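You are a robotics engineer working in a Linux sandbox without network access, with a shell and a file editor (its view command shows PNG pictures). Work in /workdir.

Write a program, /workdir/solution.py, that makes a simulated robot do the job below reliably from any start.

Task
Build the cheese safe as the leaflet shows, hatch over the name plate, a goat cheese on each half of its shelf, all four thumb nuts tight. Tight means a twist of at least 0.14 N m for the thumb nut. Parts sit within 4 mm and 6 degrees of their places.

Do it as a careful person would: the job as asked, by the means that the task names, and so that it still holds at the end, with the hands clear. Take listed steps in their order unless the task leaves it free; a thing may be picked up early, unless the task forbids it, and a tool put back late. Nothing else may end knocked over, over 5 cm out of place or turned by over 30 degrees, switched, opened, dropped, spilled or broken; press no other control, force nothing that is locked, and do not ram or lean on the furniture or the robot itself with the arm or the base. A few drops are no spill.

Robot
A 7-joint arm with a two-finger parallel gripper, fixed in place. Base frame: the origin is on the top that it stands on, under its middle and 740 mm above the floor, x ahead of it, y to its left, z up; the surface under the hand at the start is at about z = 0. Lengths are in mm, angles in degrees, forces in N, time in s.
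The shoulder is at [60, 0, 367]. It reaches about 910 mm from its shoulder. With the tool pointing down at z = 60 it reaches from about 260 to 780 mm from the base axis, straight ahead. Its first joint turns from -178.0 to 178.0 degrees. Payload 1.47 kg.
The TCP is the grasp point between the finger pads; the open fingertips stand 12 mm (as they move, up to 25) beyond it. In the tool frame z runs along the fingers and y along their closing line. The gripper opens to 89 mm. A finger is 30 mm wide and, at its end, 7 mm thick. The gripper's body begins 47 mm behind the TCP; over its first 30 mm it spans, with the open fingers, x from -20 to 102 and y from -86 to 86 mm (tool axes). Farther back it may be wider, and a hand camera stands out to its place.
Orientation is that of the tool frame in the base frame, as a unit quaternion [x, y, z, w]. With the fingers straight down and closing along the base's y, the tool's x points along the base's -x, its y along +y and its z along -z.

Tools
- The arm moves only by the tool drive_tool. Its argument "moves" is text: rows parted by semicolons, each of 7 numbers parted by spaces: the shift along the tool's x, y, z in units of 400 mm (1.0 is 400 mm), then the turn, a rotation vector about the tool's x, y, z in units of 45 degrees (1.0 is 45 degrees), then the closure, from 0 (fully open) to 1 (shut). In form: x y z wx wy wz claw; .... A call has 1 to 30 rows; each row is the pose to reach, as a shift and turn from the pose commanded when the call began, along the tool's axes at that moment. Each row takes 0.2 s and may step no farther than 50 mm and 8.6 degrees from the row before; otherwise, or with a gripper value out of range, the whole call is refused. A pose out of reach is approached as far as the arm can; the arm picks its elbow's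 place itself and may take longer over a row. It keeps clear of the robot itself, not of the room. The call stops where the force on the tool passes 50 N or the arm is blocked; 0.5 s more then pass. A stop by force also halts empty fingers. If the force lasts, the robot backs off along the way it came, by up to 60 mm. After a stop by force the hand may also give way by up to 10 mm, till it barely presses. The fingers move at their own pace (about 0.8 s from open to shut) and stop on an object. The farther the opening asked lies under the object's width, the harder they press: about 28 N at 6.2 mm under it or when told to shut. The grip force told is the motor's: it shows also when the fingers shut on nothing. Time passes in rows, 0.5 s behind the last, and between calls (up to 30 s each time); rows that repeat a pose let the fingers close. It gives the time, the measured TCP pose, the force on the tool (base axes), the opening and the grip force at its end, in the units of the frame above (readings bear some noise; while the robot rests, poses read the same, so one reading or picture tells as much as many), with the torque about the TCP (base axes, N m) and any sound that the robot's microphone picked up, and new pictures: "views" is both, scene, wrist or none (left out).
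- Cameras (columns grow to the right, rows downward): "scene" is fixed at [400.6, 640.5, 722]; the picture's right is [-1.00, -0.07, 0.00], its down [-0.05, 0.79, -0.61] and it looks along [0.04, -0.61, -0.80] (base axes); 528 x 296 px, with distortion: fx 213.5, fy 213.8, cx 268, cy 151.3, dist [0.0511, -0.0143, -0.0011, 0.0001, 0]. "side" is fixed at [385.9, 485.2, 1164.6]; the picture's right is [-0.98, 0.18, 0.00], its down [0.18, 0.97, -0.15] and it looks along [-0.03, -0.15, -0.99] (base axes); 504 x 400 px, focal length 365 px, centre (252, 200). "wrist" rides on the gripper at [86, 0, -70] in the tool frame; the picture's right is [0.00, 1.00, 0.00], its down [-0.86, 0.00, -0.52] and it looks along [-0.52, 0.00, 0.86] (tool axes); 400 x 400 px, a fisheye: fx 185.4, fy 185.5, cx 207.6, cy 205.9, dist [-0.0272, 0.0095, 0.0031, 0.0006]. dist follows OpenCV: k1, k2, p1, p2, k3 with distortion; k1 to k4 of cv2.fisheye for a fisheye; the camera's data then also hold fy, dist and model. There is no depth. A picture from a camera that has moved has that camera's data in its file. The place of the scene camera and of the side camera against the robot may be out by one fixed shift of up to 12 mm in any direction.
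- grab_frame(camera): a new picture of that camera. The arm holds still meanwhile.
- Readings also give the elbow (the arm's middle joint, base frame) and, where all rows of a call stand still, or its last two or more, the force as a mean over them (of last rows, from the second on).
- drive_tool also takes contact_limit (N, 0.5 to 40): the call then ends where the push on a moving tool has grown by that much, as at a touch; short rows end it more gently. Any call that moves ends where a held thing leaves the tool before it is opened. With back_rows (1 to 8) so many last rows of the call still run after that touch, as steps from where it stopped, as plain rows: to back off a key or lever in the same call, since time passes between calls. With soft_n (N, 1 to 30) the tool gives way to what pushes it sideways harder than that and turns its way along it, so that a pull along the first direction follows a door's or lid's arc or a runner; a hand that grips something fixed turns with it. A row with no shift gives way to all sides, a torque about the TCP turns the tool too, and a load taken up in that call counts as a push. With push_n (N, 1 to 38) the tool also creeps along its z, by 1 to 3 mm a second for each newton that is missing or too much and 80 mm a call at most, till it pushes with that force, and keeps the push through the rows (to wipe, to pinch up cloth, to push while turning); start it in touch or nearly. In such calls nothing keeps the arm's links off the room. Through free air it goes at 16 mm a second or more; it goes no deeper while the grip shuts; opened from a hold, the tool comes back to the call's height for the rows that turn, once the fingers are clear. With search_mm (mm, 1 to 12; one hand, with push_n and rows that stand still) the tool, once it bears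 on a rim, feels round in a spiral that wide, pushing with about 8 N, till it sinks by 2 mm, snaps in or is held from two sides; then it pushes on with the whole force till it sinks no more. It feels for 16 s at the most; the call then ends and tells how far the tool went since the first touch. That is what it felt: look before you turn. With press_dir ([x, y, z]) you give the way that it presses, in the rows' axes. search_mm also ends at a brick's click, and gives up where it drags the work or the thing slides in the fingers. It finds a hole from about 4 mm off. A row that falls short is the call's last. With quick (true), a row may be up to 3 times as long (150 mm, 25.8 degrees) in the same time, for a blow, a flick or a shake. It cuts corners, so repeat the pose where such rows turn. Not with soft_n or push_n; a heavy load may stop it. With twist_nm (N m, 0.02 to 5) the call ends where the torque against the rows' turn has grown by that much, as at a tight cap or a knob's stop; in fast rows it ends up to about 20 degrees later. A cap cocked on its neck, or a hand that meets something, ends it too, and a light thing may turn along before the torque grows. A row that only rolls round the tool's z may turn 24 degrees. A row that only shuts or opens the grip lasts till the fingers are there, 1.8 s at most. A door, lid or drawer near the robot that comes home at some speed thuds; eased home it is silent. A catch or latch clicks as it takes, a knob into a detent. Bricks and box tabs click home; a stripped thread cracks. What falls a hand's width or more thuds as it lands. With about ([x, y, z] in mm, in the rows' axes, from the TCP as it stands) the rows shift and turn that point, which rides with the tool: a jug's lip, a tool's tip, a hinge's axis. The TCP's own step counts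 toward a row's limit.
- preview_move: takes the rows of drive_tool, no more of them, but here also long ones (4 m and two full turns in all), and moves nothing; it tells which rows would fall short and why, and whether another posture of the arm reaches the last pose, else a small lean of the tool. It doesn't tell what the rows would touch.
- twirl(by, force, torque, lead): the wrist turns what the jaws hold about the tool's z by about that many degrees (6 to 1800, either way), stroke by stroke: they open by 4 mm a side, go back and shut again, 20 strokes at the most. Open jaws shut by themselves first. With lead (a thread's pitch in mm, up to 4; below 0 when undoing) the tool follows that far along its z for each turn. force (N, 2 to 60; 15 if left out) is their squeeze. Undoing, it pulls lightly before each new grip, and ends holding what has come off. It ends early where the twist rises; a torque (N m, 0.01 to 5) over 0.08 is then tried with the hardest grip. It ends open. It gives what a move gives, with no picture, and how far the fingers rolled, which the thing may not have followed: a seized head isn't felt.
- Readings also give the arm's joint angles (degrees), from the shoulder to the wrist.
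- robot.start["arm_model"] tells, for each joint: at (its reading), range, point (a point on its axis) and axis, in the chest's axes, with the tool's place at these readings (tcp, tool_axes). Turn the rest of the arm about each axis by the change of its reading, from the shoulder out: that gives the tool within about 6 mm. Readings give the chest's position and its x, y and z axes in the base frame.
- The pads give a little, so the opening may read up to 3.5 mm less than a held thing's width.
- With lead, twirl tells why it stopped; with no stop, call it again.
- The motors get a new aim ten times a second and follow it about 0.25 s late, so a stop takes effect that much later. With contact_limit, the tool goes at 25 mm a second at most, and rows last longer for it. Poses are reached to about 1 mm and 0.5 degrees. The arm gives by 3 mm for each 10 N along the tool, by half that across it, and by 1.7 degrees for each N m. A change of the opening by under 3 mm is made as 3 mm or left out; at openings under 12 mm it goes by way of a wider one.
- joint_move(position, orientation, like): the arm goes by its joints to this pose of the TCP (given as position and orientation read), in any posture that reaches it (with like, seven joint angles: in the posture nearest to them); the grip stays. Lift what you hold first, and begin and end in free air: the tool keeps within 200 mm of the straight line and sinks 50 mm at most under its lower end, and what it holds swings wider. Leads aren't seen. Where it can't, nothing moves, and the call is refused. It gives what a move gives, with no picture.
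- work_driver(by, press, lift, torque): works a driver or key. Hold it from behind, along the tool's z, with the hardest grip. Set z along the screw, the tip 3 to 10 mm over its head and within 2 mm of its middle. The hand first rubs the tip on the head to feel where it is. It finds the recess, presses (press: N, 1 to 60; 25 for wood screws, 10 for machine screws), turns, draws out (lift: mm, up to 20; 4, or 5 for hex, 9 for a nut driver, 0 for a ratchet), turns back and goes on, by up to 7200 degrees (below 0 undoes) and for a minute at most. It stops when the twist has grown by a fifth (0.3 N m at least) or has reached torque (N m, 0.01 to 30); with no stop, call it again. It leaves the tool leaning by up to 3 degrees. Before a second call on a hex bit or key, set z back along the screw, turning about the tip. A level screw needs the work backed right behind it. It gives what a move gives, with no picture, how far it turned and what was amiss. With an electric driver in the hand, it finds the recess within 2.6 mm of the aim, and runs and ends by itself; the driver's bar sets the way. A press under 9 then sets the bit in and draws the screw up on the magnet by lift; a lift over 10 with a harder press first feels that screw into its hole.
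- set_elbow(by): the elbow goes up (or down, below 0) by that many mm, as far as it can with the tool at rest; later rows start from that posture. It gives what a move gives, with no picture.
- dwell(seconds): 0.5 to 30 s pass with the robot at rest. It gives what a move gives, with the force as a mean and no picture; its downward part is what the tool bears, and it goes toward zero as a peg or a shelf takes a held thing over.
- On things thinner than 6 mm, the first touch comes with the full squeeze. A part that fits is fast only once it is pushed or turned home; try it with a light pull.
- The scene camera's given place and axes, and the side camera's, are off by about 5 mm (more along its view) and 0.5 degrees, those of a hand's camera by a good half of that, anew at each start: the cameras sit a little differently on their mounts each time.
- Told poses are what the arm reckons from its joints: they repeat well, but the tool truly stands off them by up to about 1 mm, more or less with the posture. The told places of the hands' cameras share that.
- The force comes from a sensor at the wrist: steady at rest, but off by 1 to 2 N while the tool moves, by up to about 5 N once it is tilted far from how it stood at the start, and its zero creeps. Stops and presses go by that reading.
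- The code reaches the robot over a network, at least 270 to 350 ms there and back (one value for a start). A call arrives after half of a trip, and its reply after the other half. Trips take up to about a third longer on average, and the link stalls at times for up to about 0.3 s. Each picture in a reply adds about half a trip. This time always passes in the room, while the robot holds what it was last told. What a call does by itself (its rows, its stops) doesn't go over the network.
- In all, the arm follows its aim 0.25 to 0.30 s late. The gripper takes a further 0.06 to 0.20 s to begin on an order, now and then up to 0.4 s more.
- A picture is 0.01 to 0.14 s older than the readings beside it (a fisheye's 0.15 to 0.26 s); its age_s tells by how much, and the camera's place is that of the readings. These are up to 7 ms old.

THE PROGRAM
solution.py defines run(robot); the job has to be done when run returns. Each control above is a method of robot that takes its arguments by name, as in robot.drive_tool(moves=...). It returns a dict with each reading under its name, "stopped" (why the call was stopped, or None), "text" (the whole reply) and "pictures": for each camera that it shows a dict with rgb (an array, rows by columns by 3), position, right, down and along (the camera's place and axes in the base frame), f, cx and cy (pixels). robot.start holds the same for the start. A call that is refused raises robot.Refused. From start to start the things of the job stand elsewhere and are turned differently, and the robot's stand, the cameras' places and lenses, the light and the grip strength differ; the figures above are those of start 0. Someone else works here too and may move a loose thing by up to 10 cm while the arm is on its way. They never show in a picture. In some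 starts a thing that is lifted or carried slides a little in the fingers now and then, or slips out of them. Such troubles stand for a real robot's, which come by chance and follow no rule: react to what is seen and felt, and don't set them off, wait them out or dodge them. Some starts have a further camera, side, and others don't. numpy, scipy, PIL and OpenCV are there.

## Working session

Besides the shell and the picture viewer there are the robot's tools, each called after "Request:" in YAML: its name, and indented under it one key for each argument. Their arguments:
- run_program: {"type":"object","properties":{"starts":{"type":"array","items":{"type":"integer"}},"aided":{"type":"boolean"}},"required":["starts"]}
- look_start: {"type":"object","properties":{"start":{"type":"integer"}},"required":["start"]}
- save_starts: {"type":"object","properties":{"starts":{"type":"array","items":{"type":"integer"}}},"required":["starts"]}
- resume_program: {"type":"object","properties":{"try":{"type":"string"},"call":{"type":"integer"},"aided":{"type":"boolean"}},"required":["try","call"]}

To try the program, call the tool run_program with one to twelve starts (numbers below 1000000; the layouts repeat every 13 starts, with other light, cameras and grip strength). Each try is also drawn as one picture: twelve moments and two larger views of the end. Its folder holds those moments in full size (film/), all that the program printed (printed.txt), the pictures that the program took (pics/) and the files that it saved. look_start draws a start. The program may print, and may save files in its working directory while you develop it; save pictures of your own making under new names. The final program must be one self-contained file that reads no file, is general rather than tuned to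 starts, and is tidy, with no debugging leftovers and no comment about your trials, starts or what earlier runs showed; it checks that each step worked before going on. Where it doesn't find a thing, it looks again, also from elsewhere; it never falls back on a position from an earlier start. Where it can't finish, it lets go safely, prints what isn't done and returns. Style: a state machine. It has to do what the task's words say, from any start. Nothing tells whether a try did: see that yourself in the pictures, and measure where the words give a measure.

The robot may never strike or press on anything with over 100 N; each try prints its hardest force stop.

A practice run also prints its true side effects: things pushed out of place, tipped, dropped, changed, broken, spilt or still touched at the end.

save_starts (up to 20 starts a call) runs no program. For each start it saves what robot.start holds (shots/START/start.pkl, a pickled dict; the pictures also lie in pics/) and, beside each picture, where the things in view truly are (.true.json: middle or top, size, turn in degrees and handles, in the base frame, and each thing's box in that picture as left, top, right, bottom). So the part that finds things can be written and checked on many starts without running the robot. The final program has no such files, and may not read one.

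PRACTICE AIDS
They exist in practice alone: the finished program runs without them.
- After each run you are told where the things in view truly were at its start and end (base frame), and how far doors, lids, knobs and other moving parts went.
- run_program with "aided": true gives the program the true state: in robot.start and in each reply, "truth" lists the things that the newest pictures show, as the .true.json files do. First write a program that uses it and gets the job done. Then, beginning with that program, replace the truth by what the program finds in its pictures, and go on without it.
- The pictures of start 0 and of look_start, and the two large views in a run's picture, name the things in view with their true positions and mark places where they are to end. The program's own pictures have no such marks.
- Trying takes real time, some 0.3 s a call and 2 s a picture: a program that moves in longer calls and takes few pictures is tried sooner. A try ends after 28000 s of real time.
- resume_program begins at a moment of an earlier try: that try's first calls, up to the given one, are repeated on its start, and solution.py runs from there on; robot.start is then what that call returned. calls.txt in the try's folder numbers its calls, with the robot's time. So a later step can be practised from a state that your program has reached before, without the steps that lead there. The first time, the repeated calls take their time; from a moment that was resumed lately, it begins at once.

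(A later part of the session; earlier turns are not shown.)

```bash
cd /workdir; cat src/f_arm.py src/g_plan.py
```

```text
# ---------------------------------------------------------------- the arm's kinematics and bulk

class Kinematics:
    """The arm's chain of joints. Postures are rows of seven angles."""

    def __init__(self, start):
        model, axes, origin = start['arm_model'], np.array(start['chest axes'], float), np.array(start['chest position'], float)
        self.zero = np.array(model['at'], float)
        self.low, self.high = np.array(model['range'], float).T
        self.low[3] = 21  # the elbow is straight at 23
        self.points, self.axes = np.array(model['point']) @ axes + origin, unit(np.array(model['axis']) @ axes)
        self.tool = pose(Rotation.from_matrix((np.array(model['tool_axes']) @ axes).T).as_matrix(), np.array(model['tcp']) @ axes + origin)
        self.cross = np.cross(np.eye(3), self.axes[:, None])
        self.shoulder = self.points[1]

    def chain(self, postures):
        """For each posture the tool's pose, and a point and the axis of each joint."""
        angles = np.radians(np.atleast_2d(postures) - self.zero)[:, :, None, None]
        turns = np.eye(3) + np.sin(angles) * self.cross + (1 - np.cos(angles)) * (self.cross @ self.cross)
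        n = len(angles)
        R, t, points, axes = np.tile(np.eye(3), (n, 1, 1)), np.zeros((n, 3)), [], []
        for i in range(7):
            points.append(R @ self.points[i] + t)
            axes.append(R @ self.axes[i])
            R = R @ turns[:, i]
            t = points[-1] - R @ self.points[i]
        tools = np.tile(np.eye(4), (n, 1, 1))
        tools[:, :3, :3], tools[:, :3, 3] = R, t
        return tools @ self.tool, np.stack(points, 1), np.stack(axes, 1)

    @staticmethod
    def rates(tools, points, axes):
        """How the tool shifts (in units of 300 mm) and turns with each joint."""
        return np.concatenate([np.cross(axes, tools[:, None, :3, 3] - points) / 300, axes], 2)

    def agility(self, posture):
        """Zero in a posture from which the tool cannot move in some direction; about 0.2 in a handy one."""
        return np.linalg.svd(self.rates(*self.chain(posture))[0], compute_uv=False)[-1]

    def solve(self, targets, seeds, rounds=32, tidy=True):
        """Postures that reach the targets, from the seeds on, and whether they do so well inside the joints' ranges."""
        q = np.array(np.atleast_2d(seeds), float)
        targets, swivel = np.broadcast_to(targets, (len(q), 4, 4)), q[:, 2].copy()
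        for left in range(rounds, -1, -1):
            tools, points, axes = self.chain(q)
            error = np.c_[(targets - tools)[:, :3, 3] / 300,
                          Rotation.from_matrix(targets[:, :3, :3] @ tools[:, :3, :3].transpose(0, 2, 1)).as_rotvec()]
            if not left or (not tidy and np.abs(error).max() < 2e-4):
                break
            J = self.rates(tools, points, axes)
            back = J @ np.linalg.inv(J.transpose(0, 2, 1) @ J + 1e-4 * np.eye(6))
            step = (back @ error[..., None])[..., 0]
            if tidy and left > 6:
                wish = np.radians(np.clip(self.low + 20 - q, 0, None) - np.clip(q - self.high + 20, 0, None))
                wish[:, 2] += 0.15 * np.radians(swivel - q[:, 2])
                step += wish - (back @ (wish[:, None] @ J).transpose(0, 2, 1))[..., 0]
            q = np.clip(q + np.degrees(step * np.minimum(1, 0.4 / (np.abs(step).max(1, keepdims=True) + 1e-9))), self.low, self.high)
        return q, (np.abs(error).max(1) < 2e-3) & (np.minimum(q - self.low, self.high - q).min(1) > 6)

    def postures(self, target):
        """Postures with the elbow up that reach the target, the plainest first."""
        wrist = target[:3, 3] - 240 * target[:3, 2] - self.shoulder
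        seeds = [[bearing(wrist) - swivel / 2, 10, swivel, 100, roll, 70, spin]
                 for swivel in (0, -50, 50) for roll in (0, -80, 80) for spin in (-120, 0, 120)]
        if np.linalg.norm((target[:3, 3] - self.shoulder)[:2]) < 260:  # so near, the wrist may have to turn over
            seeds += [[bearing(wrist) - side * 25, -20, side * 20, 155, -side * 160, -45, spin] for side in (1, -1) for spin in (-120, 0, 120)]
        options, good = self.solve(target, seeds)
        kept = []
        for option in sorted(options[good & (np.abs(options[:, 2]) < 80)], key=self.strain):
            if all(np.abs(option - other).max() > 25 for other in kept):
                kept.append(option)
        return kept

    def strain(self, q):
        """How awkward a posture is: twisted, near a joint's end or with the wrist straight."""
        room = np.minimum(q - self.low, self.high - q)
        return abs(q[2]) / 40 + abs(q[4]) / 120 + np.clip(1 - room / 25, 0, None).sum() + max(0, 1 - abs(q[5]) / 25)

    def balls(self, postures):
        """Centres of balls that cover the shoulder, upper arm, forearm and wrist (radii: ARM_RADII), and the tool's poses."""
        tools, points, axes = self.chain(postures)
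        shoulder, upper, elbow, wrist, flange = (points[:, i] for i in (1, 2, 3, 5, 6))
        centres = [shoulder + axes[:, 1] * aside for aside in (-48, 0, 48)]
        centres += [shoulder + (upper - shoulder) * share for share in (0.25, 0.5, 0.8)] + [elbow]
        centres += [wrist - axes[:, 4] * back for back in (290, 240, 190)]
        centres += [wrist - axes[:, 4] * back + axes[:, 5] * aside for back, aside in FOREARM]
        centres += [flange - axes[:, 6] * back for back in (20, 60, 100)]
        return np.stack(centres, 1), tools


SHOULDER, REACH = (60, 0, 367), 880.0
FOREARM = ((140, 0), (95, 25), (95, -25), (50, 35), (50, -35), (0, 40), (0, -40))
ARM_RADII = np.array([56, 58, 56, 64, 62, 62, 76, 55, 52, 52, 55, 48, 48, 48, 48, 50, 50, 48, 48, 52], float)


@functools.cache
def hand_shape(opening):
    s, half, tip = Shape('hand', 9), opening / 2, fingertip(opening)
    s.box(-26, 27, -52, 52, -75, -47)
    s.box(-35, 35, -52, 52, -160, -75)
    s.box(-55, -30, -18, 18, -120, -85)
    s.box(35, 82, -8, 8, -125, -90)
    s.box(70, 113, -16, 16, -105, -60)
    for side in (1, -1):
        for inner, outer, back, front in ((half, half + 7.5, tip - 10, tip), (half, half + 14.5, tip - 44, tip - 8),
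                                          (half / 2, half + 21, -60, tip - 40), (20, 53 + 0.4 * opening, -80, -31 - 0.25 * opening)):
            s.box(-15.5, 15.5, side * inner, side * outer, back, front)
    s.finish()
    s.corners = np.array([corner for box in s.boxes for corner in itertools.product(*box.T)])
    return s


def stand_shape():
    """The robot's plate, foot and the pole behind it."""
    s = Shape('stand', 9)
    s.box(-135, 140, -130, 210, 70, 100)
    s.cylinder(60, 0, 66, 100, 125)
    s.cylinder(60, 0, 58, 100, 300)
    s.cylinder(-100, 170, 46, 100, 115)
    s.cylinder(-100, 170, 27, 100, 420)
    s.cylinder(-100, 170, 34, 420, 1000)
    return s.finish()


STAND = Thing(stand_shape(), np.eye(4))


# ---------------------------------------------------------------- planning

FAR = 60.0         # room beyond this is not measured
LEAST_ROOM = 2.5   # round the hand on straight moves
ARM_ROOM = 12.0    # round the arm on straight moves
SWING_ROOM = 28.0  # round everything on swings
CRUISE = 205.0     # the height at which straight moves end and swings begin, where the arm can reach it
BACK_OFF = 40.0    # how far the open hand stands behind a grasp
SWEEP = np.array([750, 750, 500, 600, 350, 350, 150])  # the farthest that anything moves for a radian of each joint

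# the tool's pose in a thing's frame, the width that the jaws close on, their opening on the way there, and its drawbacks
Grasp = namedtuple('Grasp', 'shape tool width opening cost')
# tool poses from a grasp out into free air, the posture at the last of them, their drawbacks, and how cramped the end still is
Way = namedtuple('Way', 'tools posture cost cramped', defaults=[0])
# the ways to a thing's place with the open hand and with the thing
Access = namedtuple('Access', 'grasp place empty loaded cost')
# taking a thing and putting it down at a goal
Plan = namedtuple('Plan', 'pick put goal cost')


def load_at(tool, grasp):
    return Thing(grasp.shape, tool @ inverse(grasp.tool))


class Obstacles:
    """A cloud of points on the things that a move has to keep clear of."""

    def __init__(self, things):
        points = np.vstack([thing.skin for thing in (STAND, *things)])
        self.tree, self.columns = cKDTree(points), np.ascontiguousarray(points.T, np.float32)
        self.accesses = {}

    def room(self, thing):
        shape, back = thing.shape, inverse(thing.pose).astype(np.float32)
        local = back[:3, :3] @ self.columns + back[:3, 3:]
        x, y, z = np.abs(local - shape.middle[:, None].astype(np.float32)) < (shape.high - shape.middle + FAR)[:, None].astype(np.float32)
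        return float(shape.clearance(local.compress(x & y & z, 1)).min(initial=FAR))

    def hand_room(self, tool, opening):
        return min(self.room(hand_at(tool, opening)), lowest(tool, opening))

    def arm_room(self, balls, tool, opening, grasp=None):
        """Room round the arm, and between its upper part and the hand or its load."""
        room = (np.minimum(self.tree.query(balls[4:])[0], balls[4:, 2]) - ARM_RADII[4:]).min()
        upper, radii = balls[:7], ARM_RADII[:7]
        room = min(room, (np.linalg.norm(balls[-10:, None] - upper[:4], axis=2) - ARM_RADII[-10:, None] - radii[:4]).min())
        for part in [hand_at(tool, opening)] + ([load_at(tool, grasp)] if grasp else []):
            room = min(room, (part.distance(upper) - radii).min())
        return room


def hand_at(tool, opening):
    return Thing(hand_shape(round(opening)), tool)


def lowest(tool, opening, grasp=None):
    """The height of the lowest point of the hand and its load."""
    height = apply(tool, hand_shape(round(opening)).corners)[:, 2].min()
    return min(height, load_at(tool, grasp).skin[:, 2].min()) if grasp else height


class Planner:
    def __init__(self, kinematics):
        self.arm, self.random = kinematics, np.random.default_rng(0)

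    def access(self, grasp, place, things):
        """Plans taking a thing from a pose or putting it there; None if the hand or the arm has no room for that."""
        key = (grasp.opening, grasp.tool.tobytes(), place.tobytes())
        if key not in things.accesses:
            things.accesses[key] = self._access(grasp, place, things)
        return things.accesses[key]

    def _access(self, grasp, place, things):
        tool, thing = place @ grasp.tool, Thing(grasp.shape, place)
        if tool[2, 2] > 0.1 or things.hand_room(tool, grasp.opening) < LEAST_ROOM:
            return None
        backs = [[shift(*direction * BACK_OFF * i / 3) @ tool for i in range(4)]
                 for direction in (-tool[:3, 2], Z)[:1 + (tool[2, 2] > -0.95)]]
        backs = [back for back in backs if all(things.hand_room(T, grasp.opening) > LEAST_ROOM
                                               and hand_at(T, grasp.opening).distance(thing.skin).min() > 1.5 for T in back)]
        lift = backs and self._lift(tool, grasp, things)
        postures = (q for q in (self.arm.postures(tool) if lift else ())
                    if things.arm_room(self.arm.balls(q)[0][0], tool, grasp.opening) > ARM_ROOM)
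        for posture in itertools.islice(postures, 5):
            loaded = self.leave(posture, lift, things, grasp.width, grasp)
            for back in backs if loaded else ():
                empty = self.leave(posture, back, things, grasp.opening, left=thing)
                if empty:
                    return Access(grasp, place, empty, loaded, self.arm.strain(posture) + max(empty.cost, loaded.cost))
        return None

    @staticmethod
    def _lift(tool, grasp, things):
        """Tool poses straight up until the load is free of what it sits in; None if something is over it."""
        tools, allowed = [tool], min(things.room(load_at(tool, grasp)), 3) - 2
        while len(tools) < 12:
            tools.append(shift(z=20) @ tools[-1])
            room = things.room(load_at(tools[-1], grasp))
            if room < allowed or things.hand_room(tools[-1], grasp.width) < LEAST_ROOM:
                return None
            if room > 8:
                return tools
        return None

    def leave(self, posture, first, things, opening, grasp=None, left=None):
        """A way that begins with the given tool poses and goes on into free air, past the thing that was `left`."""
        outward, ways = unit((first[-1][:3, 3] - SHOULDER) * (1, 1, 0)), []
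        for detour, direction in enumerate((Z, Z + 0.6 * outward, Z - 0.6 * outward, -first[-1][:3, 2], Z + 1.5 * outward)):
            tools = first + [shift(*unit(direction) * 20 * i) @ first[-1] for i in range(1, 15)]
            postures, good = self.arm.solve(np.array(tools), np.tile(posture, (len(tools), 1)), 25, tidy=False)
            good[1:] &= np.abs(np.diff(postures, axis=0)).max(1) < 15
            tightest, arm_tightest, cramped = FAR, FAR, math.inf
            for i, (tool, balls) in enumerate(zip(tools, self.arm.balls(postures)[0])):
                room = things.hand_room(tool, opening)
                if i >= len(first) - 1:
                    room = min(room, things.room(load_at(tool, grasp)) if grasp else FAR,
                               hand_at(tool, opening).distance(left.skin).min() if left else FAR)
                tightest, arm_tightest = min(tightest, room), min(arm_tightest, things.arm_room(balls, tool, opening, grasp))
                if not good[i] or tightest < LEAST_ROOM or arm_tightest < ARM_ROOM:
                    break
                if i >= len(first) - 1 and room > 0.6 * SWING_ROOM:
                    cramped = max(0, CRUISE - lowest(tool, opening, grasp)) / 100 + max(0, SWING_ROOM + 4 - room) / 6
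                    cost = 0.3 * detour + cramped + 3 * max(0, 1 - tightest / 8) + 2 * max(0, 1 - arm_tightest / 35)
                    ways.append(Way(tools[:i + 1], postures[i], cost, cramped))
                    if not cramped:
                        break
            if cramped < 0.8 or i < len(first):
                break
        return min(ways, key=lambda way: way.cost + way.cramped, default=None)

    def room(self, posture, things, opening, grasp=None, floor=0.0, ceiling=math.inf):
        """The least room round the arm, the hand and its load, which have to stay between two heights."""
        (balls,), (tool,) = self.arm.balls(posture)
        return min(things.hand_room(tool, opening), things.arm_room(balls, tool, opening, grasp) + 8,
                   things.room(load_at(tool, grasp)) if grasp else FAR, lowest(tool, opening, grasp) - floor,
                   ceiling - tool[2, 3], 600 * self.arm.agility(posture))

    def swing(self, start, goal, things, opening, grasp=None):
        """Postures from one to the other, between which the joints may turn evenly (two random trees that meet)."""
        heights = [lowest(tool, opening, grasp) for tool in self.arm.chain([start, goal])[0]]
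        room = functools.partial(self.room, things=things, opening=opening, grasp=grasp,
                                 floor=max(min(heights) - 2 * SWING_ROOM, 0), ceiling=max(max(heights) + 250, 650))
        ends = [(q, room(q) - 3) for q in (start, goal)]

        def length(a, b):
            return np.abs(np.radians(b - a)) @ SWEEP + 1

        def advance(a, b):
            """The farthest posture on the way from a to b that is reached freely."""
            gone, last = 0, a
            while gone < length(a, b):
                q = a + (b - a) * gone / length(a, b)
                spare = room(q) - min(SWING_ROOM, *(free + 0.03 * length(q, end) for end, free in ends))
                if spare < 0:
                    return last
                gone, last = gone + spare + 15, q
            return b

        def aim(own, other, attempt):
            """Mostly on the way to the other tree and a little higher; later also near a branch, or with the arm stretched out."""
            spread = np.array([12, 10, 10, 12, 12, 15, 25]) * min(0.5 + attempt / 25, 3)
            q = own[0][0] + (other[0][0] - own[0][0]) * self.random.uniform() ** 2 + (0, -10, 0, 0, 0, 0, 0)
            if attempt > 30 and attempt % 3 == 1:
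                q, spread = own[self.random.integers(len(own))][-1], spread / 3
            elif attempt > 30 and attempt % 3 == 2:
                q[[1, 3]], spread = (5, 105), spread / 2
            return np.clip(self.random.normal(q, spread), self.arm.low + 8, self.arm.high - 8) if attempt else start

        def grow(tree, toward):
            path = min(tree, key=lambda path: length(path[-1], toward))
            reached = advance(path[-1], toward)
            if reached is not path[-1]:
                tree.append(path + [reached])
            return path + [reached]

        trees = [[start]], [[goal]]
        for attempt in range(1200):
            order = -1 if attempt % 2 else 1
            own, other = trees[::order]
            out = grow(own, aim(own, other, attempt))
            back = grow(other, out[-1])
            if back[-1] is out[-1]:
                path, short = (out + back[-2::-1])[::order], [start]
                while len(path) > 1:
                    path = path[next((i for i in range(len(path) - 1, 1, -1) if advance(path[0], path[i]) is path[i]), 1):]
                    short.append(path[0])
                return short
        raise Trouble('no free way for the arm')

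    def viewpoint(self, target, things, opening, posture, least_height, suits, grasp=None):
        """A posture near the given one in which the camera sees the target from close by, from a place that suits."""
        tiers = itertools.product((0, 20, -20, 40, -40, 60), (0, 50, 100, 170))
        for lean, farther in sorted(tiers, key=lambda tier: abs(tier[0]) * 2 + tier[1]):
            back = min(max(110, (least_height - target[2]) / math.cos(math.radians(lean))), 260) + farther
            tools = [downward(target, yaw, lean) @ shift(z=-back) for yaw in range(0, 360, 30)]
            tools = [tool for tool in tools if things.hand_room(tool, opening) > SWING_ROOM
                     and lowest(tool, opening, grasp) > least_height - 40 and suits(apply(tool, CAMERA[:3, 3]))]
            options = [q for tool in tools for q in self.arm.postures(tool)[:2]]
            options.sort(key=lambda q: self.arm.strain(q) + np.abs(np.radians(q - posture)) @ SWEEP / 500)
            for option in options:
                if self.room(option, things, opening, grasp) > SWING_ROOM - 4:
                    return option
        return None

    def free_roll(self, posture, things, opening, sign):
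        """How far the hand can roll that way about its own axis."""
        postures = posture + np.outer(sign * np.arange(5, 360, 5), np.eye(7)[6])
        free = (self.arm.low[6] + 7 < q[6] < self.arm.high[6] - 7 and things.hand_room(tool, opening) > 4
                and things.arm_room(balls, tool, opening) > ARM_ROOM for q, balls, tool in zip(postures, *self.arm.balls(postures)))
        return 5 * len(list(itertools.takewhile(bool, free)))

    def carry(self, thing, grasps, goals, things, patience, useful=lambda goal: True):
        """The best plan that takes the thing with one of the grasps and puts it at one of the useful goals."""
        best = None
        for grasp in sorted(grasps, key=lambda grasp: grasp.cost):
            if best and grasp.cost > best.cost - patience:
                break
            pick = (any(things.hand_room(goal.place @ grasp.tool, grasp.opening) > LEAST_ROOM for goal in goals)
                    and self.access(grasp, thing.pose, things))
            for goal in goals if pick else ():
                if best and grasp.cost + pick.cost > best.cost - patience:
                    break
                put = self.access(grasp, goal.place, things)
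                if put and (not best or grasp.cost + pick.cost + put.cost < best.cost) and useful(goal):
                    best = Plan(pick, put, goal, grasp.cost + pick.cost + put.cost)
        return best


# ---------------------------------------------------------------- grasps

def grasps_from_above(shape, spots, yaws, leans, width, opening, cost=lambda tool: 0.0):
    tools = [(downward(spot, yaw, lean), lean) for spot in spots for yaw in yaws for lean in leans]
    return [Grasp(shape, tool, width, opening, abs(lean) / 15 + cost(tool)) for tool, lean in tools]


def by_tips(x, z, yaw, lean, width):
    """The tool pose with the fingertips over (x, 0), their lowest corner at the height z."""
    return downward((x, 0, z + 15.5 * abs(math.sin(math.radians(lean)))), yaw, lean) @ shift(z=-fingertip(width))


@functools.cache
def fitting_grasps(shape):
    """The grasps with which a part can be put in its place."""
    if shape is POST:
        return grasps_from_above(POST, [(0, 0, 135)], range(0, 360, 90), range(-50, 51, 10), 30, 48)
    if shape is NUT:
        return grasps_from_above(NUT, [(0, 0, 32)], range(0, 360, 30), [0], 19, 34)
    if shape is CHEESE:
        return [Grasp(CHEESE, by_tips(0, z, yaw, lean, 50), 50, opening, abs(lean) / 15 + z / 8 + (opening < 60))
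                for z, opening in ((6, 64), (11, 58)) for yaw in range(0, 360, 30) for lean in (0, 12, -12, 25, -25)]
    if shape is SHELF:
        return grasps_from_above(SHELF, [(0, y, 38) for y in (-20, 0, 20)], (90, -90), range(-50, 51, 10), 12, 28,
                                 lambda tool: abs(tool[1, 3]) / 30)
    if shape is ROOF:
        return grasps_from_above(ROOF, [(0, 0, 40)], (0, 180), range(-40, 41, 10), 14, 32)
    half, top, grasps = shape.high[0], shape.high[2], []
    for x, up, lean in itertools.product(range(-20, int(0.55 * half), 10), (5, 10), range(-24, 31, 6)):
        tool = downward((x, 0, top + up), 0, lean)
        cost = abs(lean) / 20 + abs(x) / 35 + (up - 5) / 6 + (apply(tool, CAMERA[:3, 3])[0] < half + 12)
        grasps += [Grasp(shape, mirror @ tool, 8, 22, cost) for mirror in shape.mirrors]
    return grasps


def moving_grasps(thing):
    """The grasps with which a thing can be taken as it rests, to be put down elsewhere or in another attitude."""
    shape, leans = thing.shape, (0, 20, -20, 35, -35, 45, -45, 55, -55, 70, -70)
    if shape is SHELF:
        return fitting_grasps(SHELF) + [Grasp(SHELF, flat(0, 0, yaw) @ by_tips(-lean / 12, SHELF_PLATE + 2.5, 0, lean, 80), 80, 89, 1 + abs(lean) / 15)
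                                        for yaw in (0, 180) for lean in range(-44, 45, 4)]
    if shape in (LONG_SCREEN, SHORT_SCREEN):
        half, top = shape.high[0], shape.high[2]
        return fitting_grasps(shape) + [
            Grasp(shape, downward((side * (half + out), 0, top - 4), yaw, side * lean * (1 if yaw else -1)), 8, 20, abs(lean - 42) / 20)
            for side in (1, -1) for yaw in (0, 180) for lean, out in ((30, 5), (37, -1), (45, -4), (55, -4), (65, -4))]
    if shape not in (POST, NUT):
        return fitting_grasps(shape)
    if shape is POST and upright(thing):
        return grasps_from_above(POST, [(0, 0, 130)], range(0, 360, 90), leans, 30, 48)
    width = 2 * shape.high[0]
    if upright(thing):
        frame, spots = flat(*thing.middle[:2], 0, thing.middle[2]), [(0, 0, yaw, width, 16) for yaw in range(0, 360, 30)]
    else:
        axis = thing.pose[:3, 2]
        faces = [side * thing.pose[:3, i] for side in (1, -1) for i in (0, 1)] if shape is POST else [unit(Z - axis[2] * axis)]
        up = max(faces, key=lambda normal: normal[2])
        frame = pose(np.c_[axis, np.cross(up, axis), up], thing.middle)
        if shape is POST:
            spots = [(x, z, yaw, width, spare) for x in (-50, -25, 0, 25, 50) for yaw in (0, 180) for z, spare in ((-10, 16), (-10, 7), (10.8, 12))]
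        else:
            spots = [(x, -6.8, yaw, width, 14) for x in (-1, 2) for yaw in (0, 180)] + [(0, -6.8, yaw, NUT_HEIGHT, 14) for yaw in (90, -90)]
    grasps = []
    for (x, z, yaw, across, spare), lean in itertools.product(spots, leans):
        tool = inverse(thing.pose) @ frame @ by_tips(x, z, yaw, lean, across)
        if z <= 0 or not lean:
            grasps.append(Grasp(shape, tool, across, across + spare, abs(lean) / 60 + (across > width) + (spare < 10) + 3 * (z > 0)))
    return grasps
```

```bash
cd /workdir; cat src/h_robot.py src/i_room.py src/j_seat.py
```

```text
# ---------------------------------------------------------------- driving the robot

FULLY_OPEN = 88.9
GIVE = np.r_[0.15, 0.15, 0.3, np.radians([1.7] * 3)]  # how the tool gives, along its axes, for a N or a N m


class Arm:
    """The robot's controls in terms of poses. `tool` is the commanded pose, reckoned as the camera's told place is."""

    def __init__(self, robot):
        self.robot, self.kinematics = robot, Kinematics(robot.start)
        self.mount, self.bias = np.eye(4), np.eye(4)
        self._read(robot.start)
        self.tool, self.asked = self.reading, self.opening

    def _read(self, reply):
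        self.reading = pose(Rotation.from_quat(reply['orientation']).as_matrix(), reply['position'])
        self.posture = np.array(reply['joint angles'], float)
        self.wrench = np.r_[reply['force'], reply['wrist_torque']]
        self.opening, self.squeeze, self.stopped = reply['opening'], reply['finger_force'], reply.get('stopped')

    def _call(self, control, target=None, **arguments):
        """Runs a control that is to bring the tool to the target. Returns whether it did."""
        try:
            reply = control(**arguments)
        except self.robot.Refused as refusal:
            raise Trouble(f'a move was refused: {refusal}') from refusal
        self._read(reply)
        reached = self.reading @ self.bias
        arrived = target is not None and not self.stopped and all(np.less(apart(reached, target), (8, 4)))
        self.tool = target if arrived else reached
        return arrived

    def attempt(self, *targets, step=25.0, **options):
        """Moves the tool straight through the targets, in rows of `step` at most. Returns whether it got there."""
        rows, last = [], self.tool
        for target in targets:
            distance, turning = apart(last, target)
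            n = max(1, math.ceil(distance / step - 0.01), math.ceil(turning / min(6, step)))
            rows += [blend(last, target, (i + 1) / n) for i in range(n)]
            last = target
        closure = np.clip(1 - self.asked / FULLY_OPEN, 0, 1)
        for batch in (rows[i:i + 30] for i in range(0, len(rows), 30)):
            twists = [untwist(inverse(self.tool) @ row) / np.repeat([400, math.pi / 4], 3) for row in batch]
            moves = '; '.join(' '.join(f'{value:.6f}' for value in (*row, closure)) for row in twists)
            if not self._call(self.robot.drive_tool, batch[-1], moves=moves, **options):
                return False
        return True

    def move(self, *targets, **options):
        if not self.attempt(*targets, **options):
            raise Trouble(self.stopped or 'the arm fell short')

    def roll(self, degrees):
        self.move(*(self.tool @ turn(Z, degrees * share) for share in (0.25, 0.5, 0.75, 1)))

    def grip(self, opening):
        self.asked = opening
        self.move(self.tool)

    def swing(self, postures):
        """Turns the joints through the postures, in legs so short that the tool's path is the planned one.
        Returns whether the arm has kept to them."""
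        for a, b in zip(postures, postures[1:]):
            stops = np.linspace(a, b, 1 + math.ceil((np.abs(b - a) / (45, 30, 45, 35, 60, 45, 120)).max()))
            for before, after in itertools.pairwise(stops):
                tools = self.kinematics.chain(np.linspace(before, after, 7))[0]
                try:
                    arrived = self._call(self.robot.joint_move, tools[-1], position=tools[-1, :3, 3].tolist(), like=after.tolist(),
                                         orientation=Rotation.from_matrix(tools[-1, :3, :3]).as_quat().tolist())
                except Trouble:
                    note('refused', before.round(), after.round())
                    arrived = self.attempt(*tools[1:])
                if self.stopped:
                    raise Trouble(self.stopped)
                if not arrived or np.abs(self.posture - after).max() > 25:
                    note('astray', arrived, self.posture, after.round())
                    return False
        return True

    def twirl(self, **arguments):
        self._call(self.robot.twirl, **arguments)
        self.asked = self.opening

    def look(self):
        view = View(self.robot.grab_frame(camera='wrist')['pictures']['wrist'], self.opening, self.mount)
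        self.tool, self.bias = view.tool, inverse(self.reading) @ view.tool
        return view

    def deflection(self, wrench):
        """The twist by which the tool gives to a force and a torque, these in the room's axes."""
        return GIVE * (wrench.reshape(2, 3) @ self.tool[:3, :3]).ravel()


def lattice(pitches, reaches):
    """Offsets (x, y, yaw) on a grid with these pitches, nearest first, within an ellipsoid with these half axes."""
    axes = [np.arange(-int(reach / pitch), int(reach / pitch) + 1) * pitch for pitch, reach in zip(pitches, reaches)]
    spots = np.array(list(itertools.product(*axes)))
    away = np.linalg.norm(spots / np.maximum(reaches, 1e-6), axis=1)
    return [flat(*spots[i]) for i in np.argsort(away, kind='stable')[1:] if away[i] <= 1.01]


class Feeler:
    """Lowers a held part by touch. The part is told to be at `place @ offset @ part`, where `offset` is found on the way."""

    def __init__(self, arm, held, place):
        self.arm, self.held, self.place, self.zero = arm, held, place, arm.wrench
        self.offset, self.part = LEVEL, inverse(place) @ arm.tool @ held

    @property
    def force(self):
        """The force on the part, in the axes of its place."""
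        return (self.arm.wrench - self.zero)[:3] @ self.place[:3, :3]

    @property
    def height(self):
        """How high the part truly is over its place."""
        return (self.offset @ self.part)[2, 3] + GIVE[2] * self.force[2]

    def go(self, *parts, offset=None, **options):
        self.offset, self.part = self.offset if offset is None else offset, parts[-1]
        self.arm.move(*(self.place @ self.offset @ part @ inverse(self.held) for part in parts), **options)

    def relax(self):
        """Lets the offset follow the forces from the side."""
        wrench = (self.arm.wrench - self.zero) * (1, 1, 0, 1, 1, 1)
        wrench -= np.clip(wrench, *np.outer((-1, 1), np.repeat([0.3, 0.025], 3)))
        eased = self.arm.tool @ twist(self.arm.deflection(wrench))
        self.offset = inverse(self.place) @ eased @ self.held @ inverse(self.part)

    def lower(self, goal, step, touch, offsets=(), pivot=(0, 0, 0)):
        """Moves the part to `goal` step by step. Where it lands on something, tries the offsets. Returns whether it got there."""
        start, corners = self.part, np.array([[-LONG, 0, 0], [LONG, 0, 0]])
        n = max(1, math.ceil(np.abs(apply(goal, corners) - apply(start, corners))[:, 2].max() / step))
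        for i in range(1, n + 1):
            self.relax()
            self.go(blend(start, goal, i / n), **({'step': 5, 'contact_limit': touch} if step > 5 else {'step': 2}))
            if self.force[2] > touch and not self._search(offsets, pivot, touch):
                return False
        return True

    def _search(self, offsets, pivot, touch):
        landed, origin, lift = self.part, self.offset, shift(z=0.5 * self.force[2] + 0.8)
        deeper = shift(z=min(0, 0.3 * (self.force[2] - touch) - 0.45)) @ landed
        for offset in offsets:
            here, there = inverse(about(pivot, offset) @ origin) @ self.offset, about(pivot, offset) @ origin
            self.go(here @ lift @ landed, here @ lift @ landed, lift @ landed, lift @ landed, deeper, offset=there)
            if self.force[2] < 0.8 * touch:
                return True
        return False

    def nudge(self, direction, farthest, step, touch, back):
        """Shifts the part sideways till it bears on something, then back by `back`."""
        for _ in range(math.ceil(farthest / step)):
            self.go(self.part, offset=shift(*step * direction) @ self.offset)
            if -self.force @ direction > touch:
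                break
        self.relax()
        self.go(self.part, offset=shift(*-back * direction) @ self.offset)

    def screw(self, degrees, push):
        """Turns the part clockwise while it bears down lightly."""
        n = math.ceil(degrees / 45)
        for _ in range(n):
            self.relax()
            sink = np.clip(GIVE[2] * (push - self.force[2]), -1, 1) + PITCH * degrees / n / 360
            self.go(shift(z=-sink) @ self.part @ turn(Z, -degrees / n))
            note('screw', round(self.height, 2), self.force, (self.arm.wrench - self.zero)[3:], self.offset[:2, 3], self.is_fast())

    def is_fast(self):
        """Whether the part withstands a light pull."""
        part = self.part
        self.go(shift(z=GIVE[2] * self.force[2] + 1.3) @ part)
        pull = -self.force[2]
        note('pull', pull)
        self.go(part)
        return pull > 1.5

    def unload(self):
        self.relax()
        self.go(shift(z=GIVE[2] * max(self.force[2] - 0.5, 0)) @ self.part)


# ---------------------------------------------------------------- what stands where

FIXTURES = (BASE, ROOF, SHELF, RACK, TRAY, LEAFLET, BOARD)
SMALL_PARTS = {POST: 4, CHEESE: 2, NUT: 4}
# the least support with which a thing counts as seen from close by
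SEEN = {BASE: 0.4, RACK: 0.35, ROOF: 0.4, SHELF: 0.4, POST: 0.5, CHEESE: 0.5, NUT: 0.55, LONG_SCREEN: 0.35, SHORT_SCREEN: 0.35, HATCH: 0.35}


class Room:
    """The things that are known, and leads to small parts that still want a close look."""

    def __init__(self):
        self.things, self.leads, self.maps = [], [], None
        self.covers = []  # the things that hide the table in the maps

    def all(self, shape):
        return [thing for thing in self.things if thing.shape is shape]

    def one(self, shape):
        return next(iter(self.all(shape)), None)

    def besides(self, thing):
        return [other for other in self.things if other is not thing and other.carrier is not thing]

    def put(self, thing, T):
        """Moves a thing and what it carries."""
        motion = T @ inverse(thing.pose)
        for part in with_riders(thing, self.things):
            part.pose = motion @ part.pose

    def find_fixtures(self, views):
        maps = Maps(views, (200, 0), 860, 4)
        for shape in FIXTURES:
            if not self.one(shape):
                found = [(score + fit(thing, nearest_views(views, thing.middle, 6), self.things, (6, 4, 3, 2)) + maps.paint_score(thing), thing)
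                         for score, thing in search(shape, maps, self.things, 6)]
                score, thing = max(found, key=lambda pair: pair[0], default=(0, None))
                note('fixture', shape.name, [round(pair[0], 2) for pair in found], thing and thing.pose[:2, 3])
                if score > 0.7:
                    self.things.append(thing)
                    self.things += [Thing(panel, thing.pose @ rack_seat(x), thing) for x, panel in zip(RACK_SLOTS, RACKED) if shape is RACK]

    def find_leads(self, views):
        """Notes where the small parts that are still missing may be, the likeliest first."""
        middles = np.array([thing.middle[:2] for thing in self.things if thing.shape is not LEAFLET])
        low, high = middles.min(0), middles.max(0)
        self.maps, self.leads = Maps(views, (low + high) / 2, (high - low).max() / 2 + 280, 2.5), []
        self.covers = [Thing(thing.shape, thing.pose) for thing in self.things if thing.shape in (ROOF, SHELF) and not thing.carrier]
        for shape, count in SMALL_PARTS.items():
            if len(self.all(shape)) < count:
                found = [(self._promise(thing, score, views), thing) for score, thing in search(shape, self.maps, [STAND] + self.things, 10)]
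                leads = []
                for _, thing in sorted(found, key=lambda pair: -pair[0]):
                    if len(leads) < count + 3 and not any(collide(thing, lead) for lead in leads):
                        leads.append(thing)
                note('leads', shape.name, [(round(score, 2), thing.middle.round()) for score, thing in found if thing in leads])
                self.leads += leads

    def _promise(self, thing, score, views):
        """How likely a thing is that the maps suggest with that score. Its pose is bettered on the way."""
        if thing.shape is CHEESE:
            return score * (0.2 + self.maps.colour_at('wood', 0, thing.middle + oval(40, 40, 0)).mean())
        return 0.2 * min(score, 1) + self._best(thing, [thing.pose], nearest_views(views, thing.middle, 5 if thing.shape is POST else 3))

    def next_lead(self):
        """The likeliest place of a missing part where no known thing is."""
        self.leads = [lead for lead in self.leads if len(self.all(lead.shape)) < SMALL_PARTS[lead.shape]
                      and not any(collide(lead, thing) for thing in self.things)]
        return self.leads.pop(0) if self.leads else None

    def _best(self, thing, guesses, views):
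        """Moves the thing to the best fit among the guessed poses and their variants. Returns its support."""
        fits = []
        for guess in guesses:
            for T in variants(Thing(thing.shape, guess)):
                self.put(thing, T)
                fits.append((settle(thing, views, self.things), thing.pose))
        score, T = max(fits, key=lambda pair: pair[0])
        self.put(thing, T)
        return score

    def refind(self, thing, views):
        """Measures a thing in close views, where it was or else near by. Returns whether they show it."""
        if thing.carrier:
            seen = self.refind(thing.carrier, views)
            return seen and fit(thing, views, self.things, (3, 2, 1.5), SEATED, thing.pose) > SEEN[thing.shape]
        known, others = thing.pose, self.besides(thing)
        score = self._best(thing, [known], views)
        if score < SEEN[thing.shape] + 0.2:
            there, was = thing.pose, Thing(thing.shape, known)
            taken = [STAND] + others + [lead for lead in self.leads if not collide(lead, was)]
            guesses = [found.pose for _, found in search(thing.shape, Maps(views, was.middle, 150 + thing.shape.radius, 2.5), taken, 3)
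                       if np.linalg.norm(found.middle - was.middle) < 170]
            if thing.shape is BASE:
                guesses = [T if T[:3, 0] @ known[:3, 0] > 0 else T @ turn(Z, 180) for T in guesses]
            elsewhere = self._best(thing, guesses, views) if guesses else 0
            if elsewhere > max(score, SEEN[thing.shape]) + 0.08 * (np.linalg.norm(thing.middle - was.middle) > 15):
                score = elsewhere
            else:
                self.put(thing, there)
        note('refind', thing.shape.name, round(score, 2), thing.middle.round(1), np.round(apart(known, thing.pose), 1))
        if score < SEEN[thing.shape]:
            self.put(thing, known)
        return score >= SEEN[thing.shape]

    def in_place(self, thing, views):
        """Whether the views show a part where it has been put, measured against what carries it."""
        fit(thing.carrier, views, self.things, (3, 2, 1.5), MEASURED)
        seen, loose = Thing(thing.shape, thing.pose), thing.shape is CHEESE
        score = fit(seen, views, self.besides(thing), (4, 3, 2, 1.5), ((6, 6, 2), (1, 1, 0.01)) if loose else ((2, 2, 3), (1, 1, 2)))
        distance, turning = apart(thing.pose, seen.pose)
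        note('placed', thing.shape.name, round(score, 2), vp(inverse(thing.pose) @ seen.pose))
        if loose and score > SEEN[CHEESE]:
            thing.pose = seen.pose
        return score > SEEN[thing.shape] and distance < (10 if loose else 3) and turning < 4

    def bare_spots(self, radius, thing):
        """Places on the table, within easy reach, where the survey showed nothing and no other thing stands."""
        grid = np.array(list(itertools.product(np.arange(-300.0, 800, 20), np.arange(-700.0, 700, 20), [0])))
        reach = np.linalg.norm(grid[:, :2] - SHOULDER[:2], axis=1)
        grid, reach = grid[(reach > 230) & (reach < 700)], reach[(reach > 230) & (reach < 700)]
        around = grid[:, None] + np.vstack([oval(radius + 25, radius + 25, 0), oval(radius / 2, radius / 2, 0, 6)])
        wood = np.max([self.maps.colour_at('wood', 0, around)] + [cover.distance(around) < 25 for cover in self.covers], 0).min(1)
        room = np.min([other.distance(grid + (0, 0, z)) for other in [STAND] + self.besides(thing) for z in (4, 60)], 0) - radius
        cost = np.abs(reach - 450) / 150 + np.clip(110 - room, 0, None) / 25 + np.linalg.norm(grid - thing.middle, axis=1) / 400
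        spots = []
        for i in np.argsort(cost):
            if wood[i] > 0.4 and room[i] > 12 and len(spots) < 8 and all(np.linalg.norm(grid[i] - spot) > 45 for spot in spots):
                spots.append(grid[i])
        return spots


def rack_seat(x):
    return flat(x, 0, -90, SLOT_FLOOR)


def name_plate_score(base, views, others):
    """How much more like a pale plate the middle of the base's -y side looks than that of its +y side."""
    plate = [(x, -86.5, z) for x in range(-28, 29, 7) for z in (12, 17)]
    slate = [(side * x, -86.5, 14) for side in (1, -1) for x in range(46, 80, 7)]
    scores = []
    for T in (base.pose, base.pose @ turn(Z, 180)):
        points, total, weights = apply(T, plate + slate), 0.0, 0.05
        for view in views:
            ray, pixels = view.eye - points.mean(0), view.project(points)
            on, beside = np.split(view.shows(pixels) & view.open_to(points, others), [len(plate)])
            if unit(ray) @ T[:3, 1] < -0.3 and on.mean() > 0.5 and beside.mean() > 0.3:
                blue = np.split(view.sample(pixels)[:, 2] / view.light, [len(plate)])
                weight = (unit(ray) @ T[:3, 1] * 300 / np.linalg.norm(ray)) ** 2
                total, weights = total + weight * (blue[0][on].mean() - blue[1][beside].mean()), weights + weight
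        scores.append(total / weights)
    note('facing', np.round(scores, 2))
    return scores[0] - scores[1]


# ---------------------------------------------------------------- joints made by touch

HOVER = 9.0  # how high a part waits over the first thing that it could meet
UNSEEN_SLIDE = 11.0  # and how much higher a nut does, which the fingers hide too much to measure it


def come_to_rest(feeler, touch=3.0, tolerance=2.6):
    """Lowers the part until it is borne. Returns whether that is at the height of its place."""
    borne = not feeler.lower(shift(z=-2 * tolerance), 1.2, touch)
    note('rest', borne, round(feeler.height, 1), feeler.force.round(1))
    return borne and abs(feeler.height) < tolerance


def seat_post(feeler, entry):
    """Over the rod and into the socket. The post is left to the outside of its play, which gives the panels more room."""
    if not (feeler.lower(shift(z=entry - 9), 2.6, 7, lattice((2.5, 2.5, 1), (6, 6, 0))) and feeler.lower(shift(z=8.5), 25, 12)
            and feeler.lower(shift(z=2), 1.3, 2.5, lattice((0.8, 0.8, 2), (1.7, 1.7, 6.5)))):
        return False
    feeler.nudge(-unit(X + Y), 3.5, 1.2, 1.2, 0)
    return come_to_rest(feeler)


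def seat_panel(feeler, entry, half, start, slant, inward):
    """The lower corner on the camera's side goes into its groove, `inward` of its place, and on to the groove's bottom.
    Then the other corner, which was `slant` higher, comes down."""
    lead = np.sign(apply(inverse(feeler.held), CAMERA[:3, 3])[0])
    corner, sway = (lead * half, 0, 0), math.degrees(0.7 / (2 * half))
    slanted = about(corner, turn(Y, lead * math.degrees(slant / (2 * half))))
    feeler.go(shift(z=start + 5) @ slanted, offset=shift(-lead * inward))
    if not feeler.lower(shift(z=entry - 4) @ slanted, 1, 0.9, lattice((1.8, 0.7, 1), (3.7, 2.9, 0))):
        return False
    feeler.nudge(lead * X, 8, 1.0, 0.9, 0.2)
    return (feeler.lower(shift(z=entry - 4), 1.3, 0.9, lattice((0.6, 1, sway), (1.3, 0, 5.2 * sway)), corner)
            and feeler.lower(shift(z=entry - 10), 2, 2, lattice((0.6, 1, sway), (1.3, 0, 3.2 * sway)), corner)
            and feeler.lower(shift(z=4), 13, 12) and come_to_rest(feeler, feeler.force[2] + 6, 5))


def seat_plate(feeler, entry):
    """The shelf between the posts, or the roof onto the rods."""
    return (feeler.lower(shift(z=entry - 6), 1, 1.0, lattice((0.8, 0.8, 0.45), (2.5, 2.5, 1.4)))
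            and feeler.lower(shift(z=3), 11, 9) and come_to_rest(feeler, max(4.0, feeler.force[2] + 2)))


def start_nut(feeler, back, ahead):
    """Onto the tip of the rod and round by most of a turn without letting go; the hand may roll so far `back` and `ahead`.
    Returns whether the thread has taken."""
    first = feeler.part
    for offset in [LEVEL] + lattice((1.8, 1.8, 1), (2.6, 2.6, 0)):
        if feeler.is_fast():
            return True
        height = feeler.part[2, 3] + 4
        rolls = np.linspace(0 if offset is LEVEL else -ahead, back, 5)
        feeler.go(shift(z=4) @ feeler.part)
        feeler.go(*(pose((first @ turn(Z, roll))[:3, :3], (0, 0, height)) for roll in rolls), offset=offset)
        feeler.zero = feeler.arm.wrench
        landed = not feeler.lower(shift(z=-height - 3) @ feeler.part, 1.2, 2.5)
        note('nut at', landed, round(feeler.height, 2), feeler.force, offset[:2, 3], feeler.offset[:2, 3], back, ahead)
        if landed:
            feeler.screw(back + ahead, 3)
    return feeler.is_fast()


def seat(feeler, shape, goal):
    """Brings the held part from its hover to rest at the goal. Returns whether it is there."""
    if shape is CHEESE:
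        feeler.lower(shift(z=-1.5), 1.5, 0.6)
        return abs(feeler.height) < 7
    if not goal.carrier:
        return come_to_rest(feeler, 1.0, UNSEEN_SLIDE + 2 if shape is NUT else 6)
    if shape is POST:
        return seat_post(feeler, goal.entry)
    if shape in (SHELF, ROOF):
        return seat_plate(feeler, goal.entry)
    if shape is HATCH and goal.job:
        return seat_panel(feeler, SOCKET_FLOOR + POST_HEIGHT - DECK, LONG, goal.entry, 6.5, 0.8)
    return seat_panel(feeler, goal.entry, shape.high[0], goal.entry, 12, 2)
```

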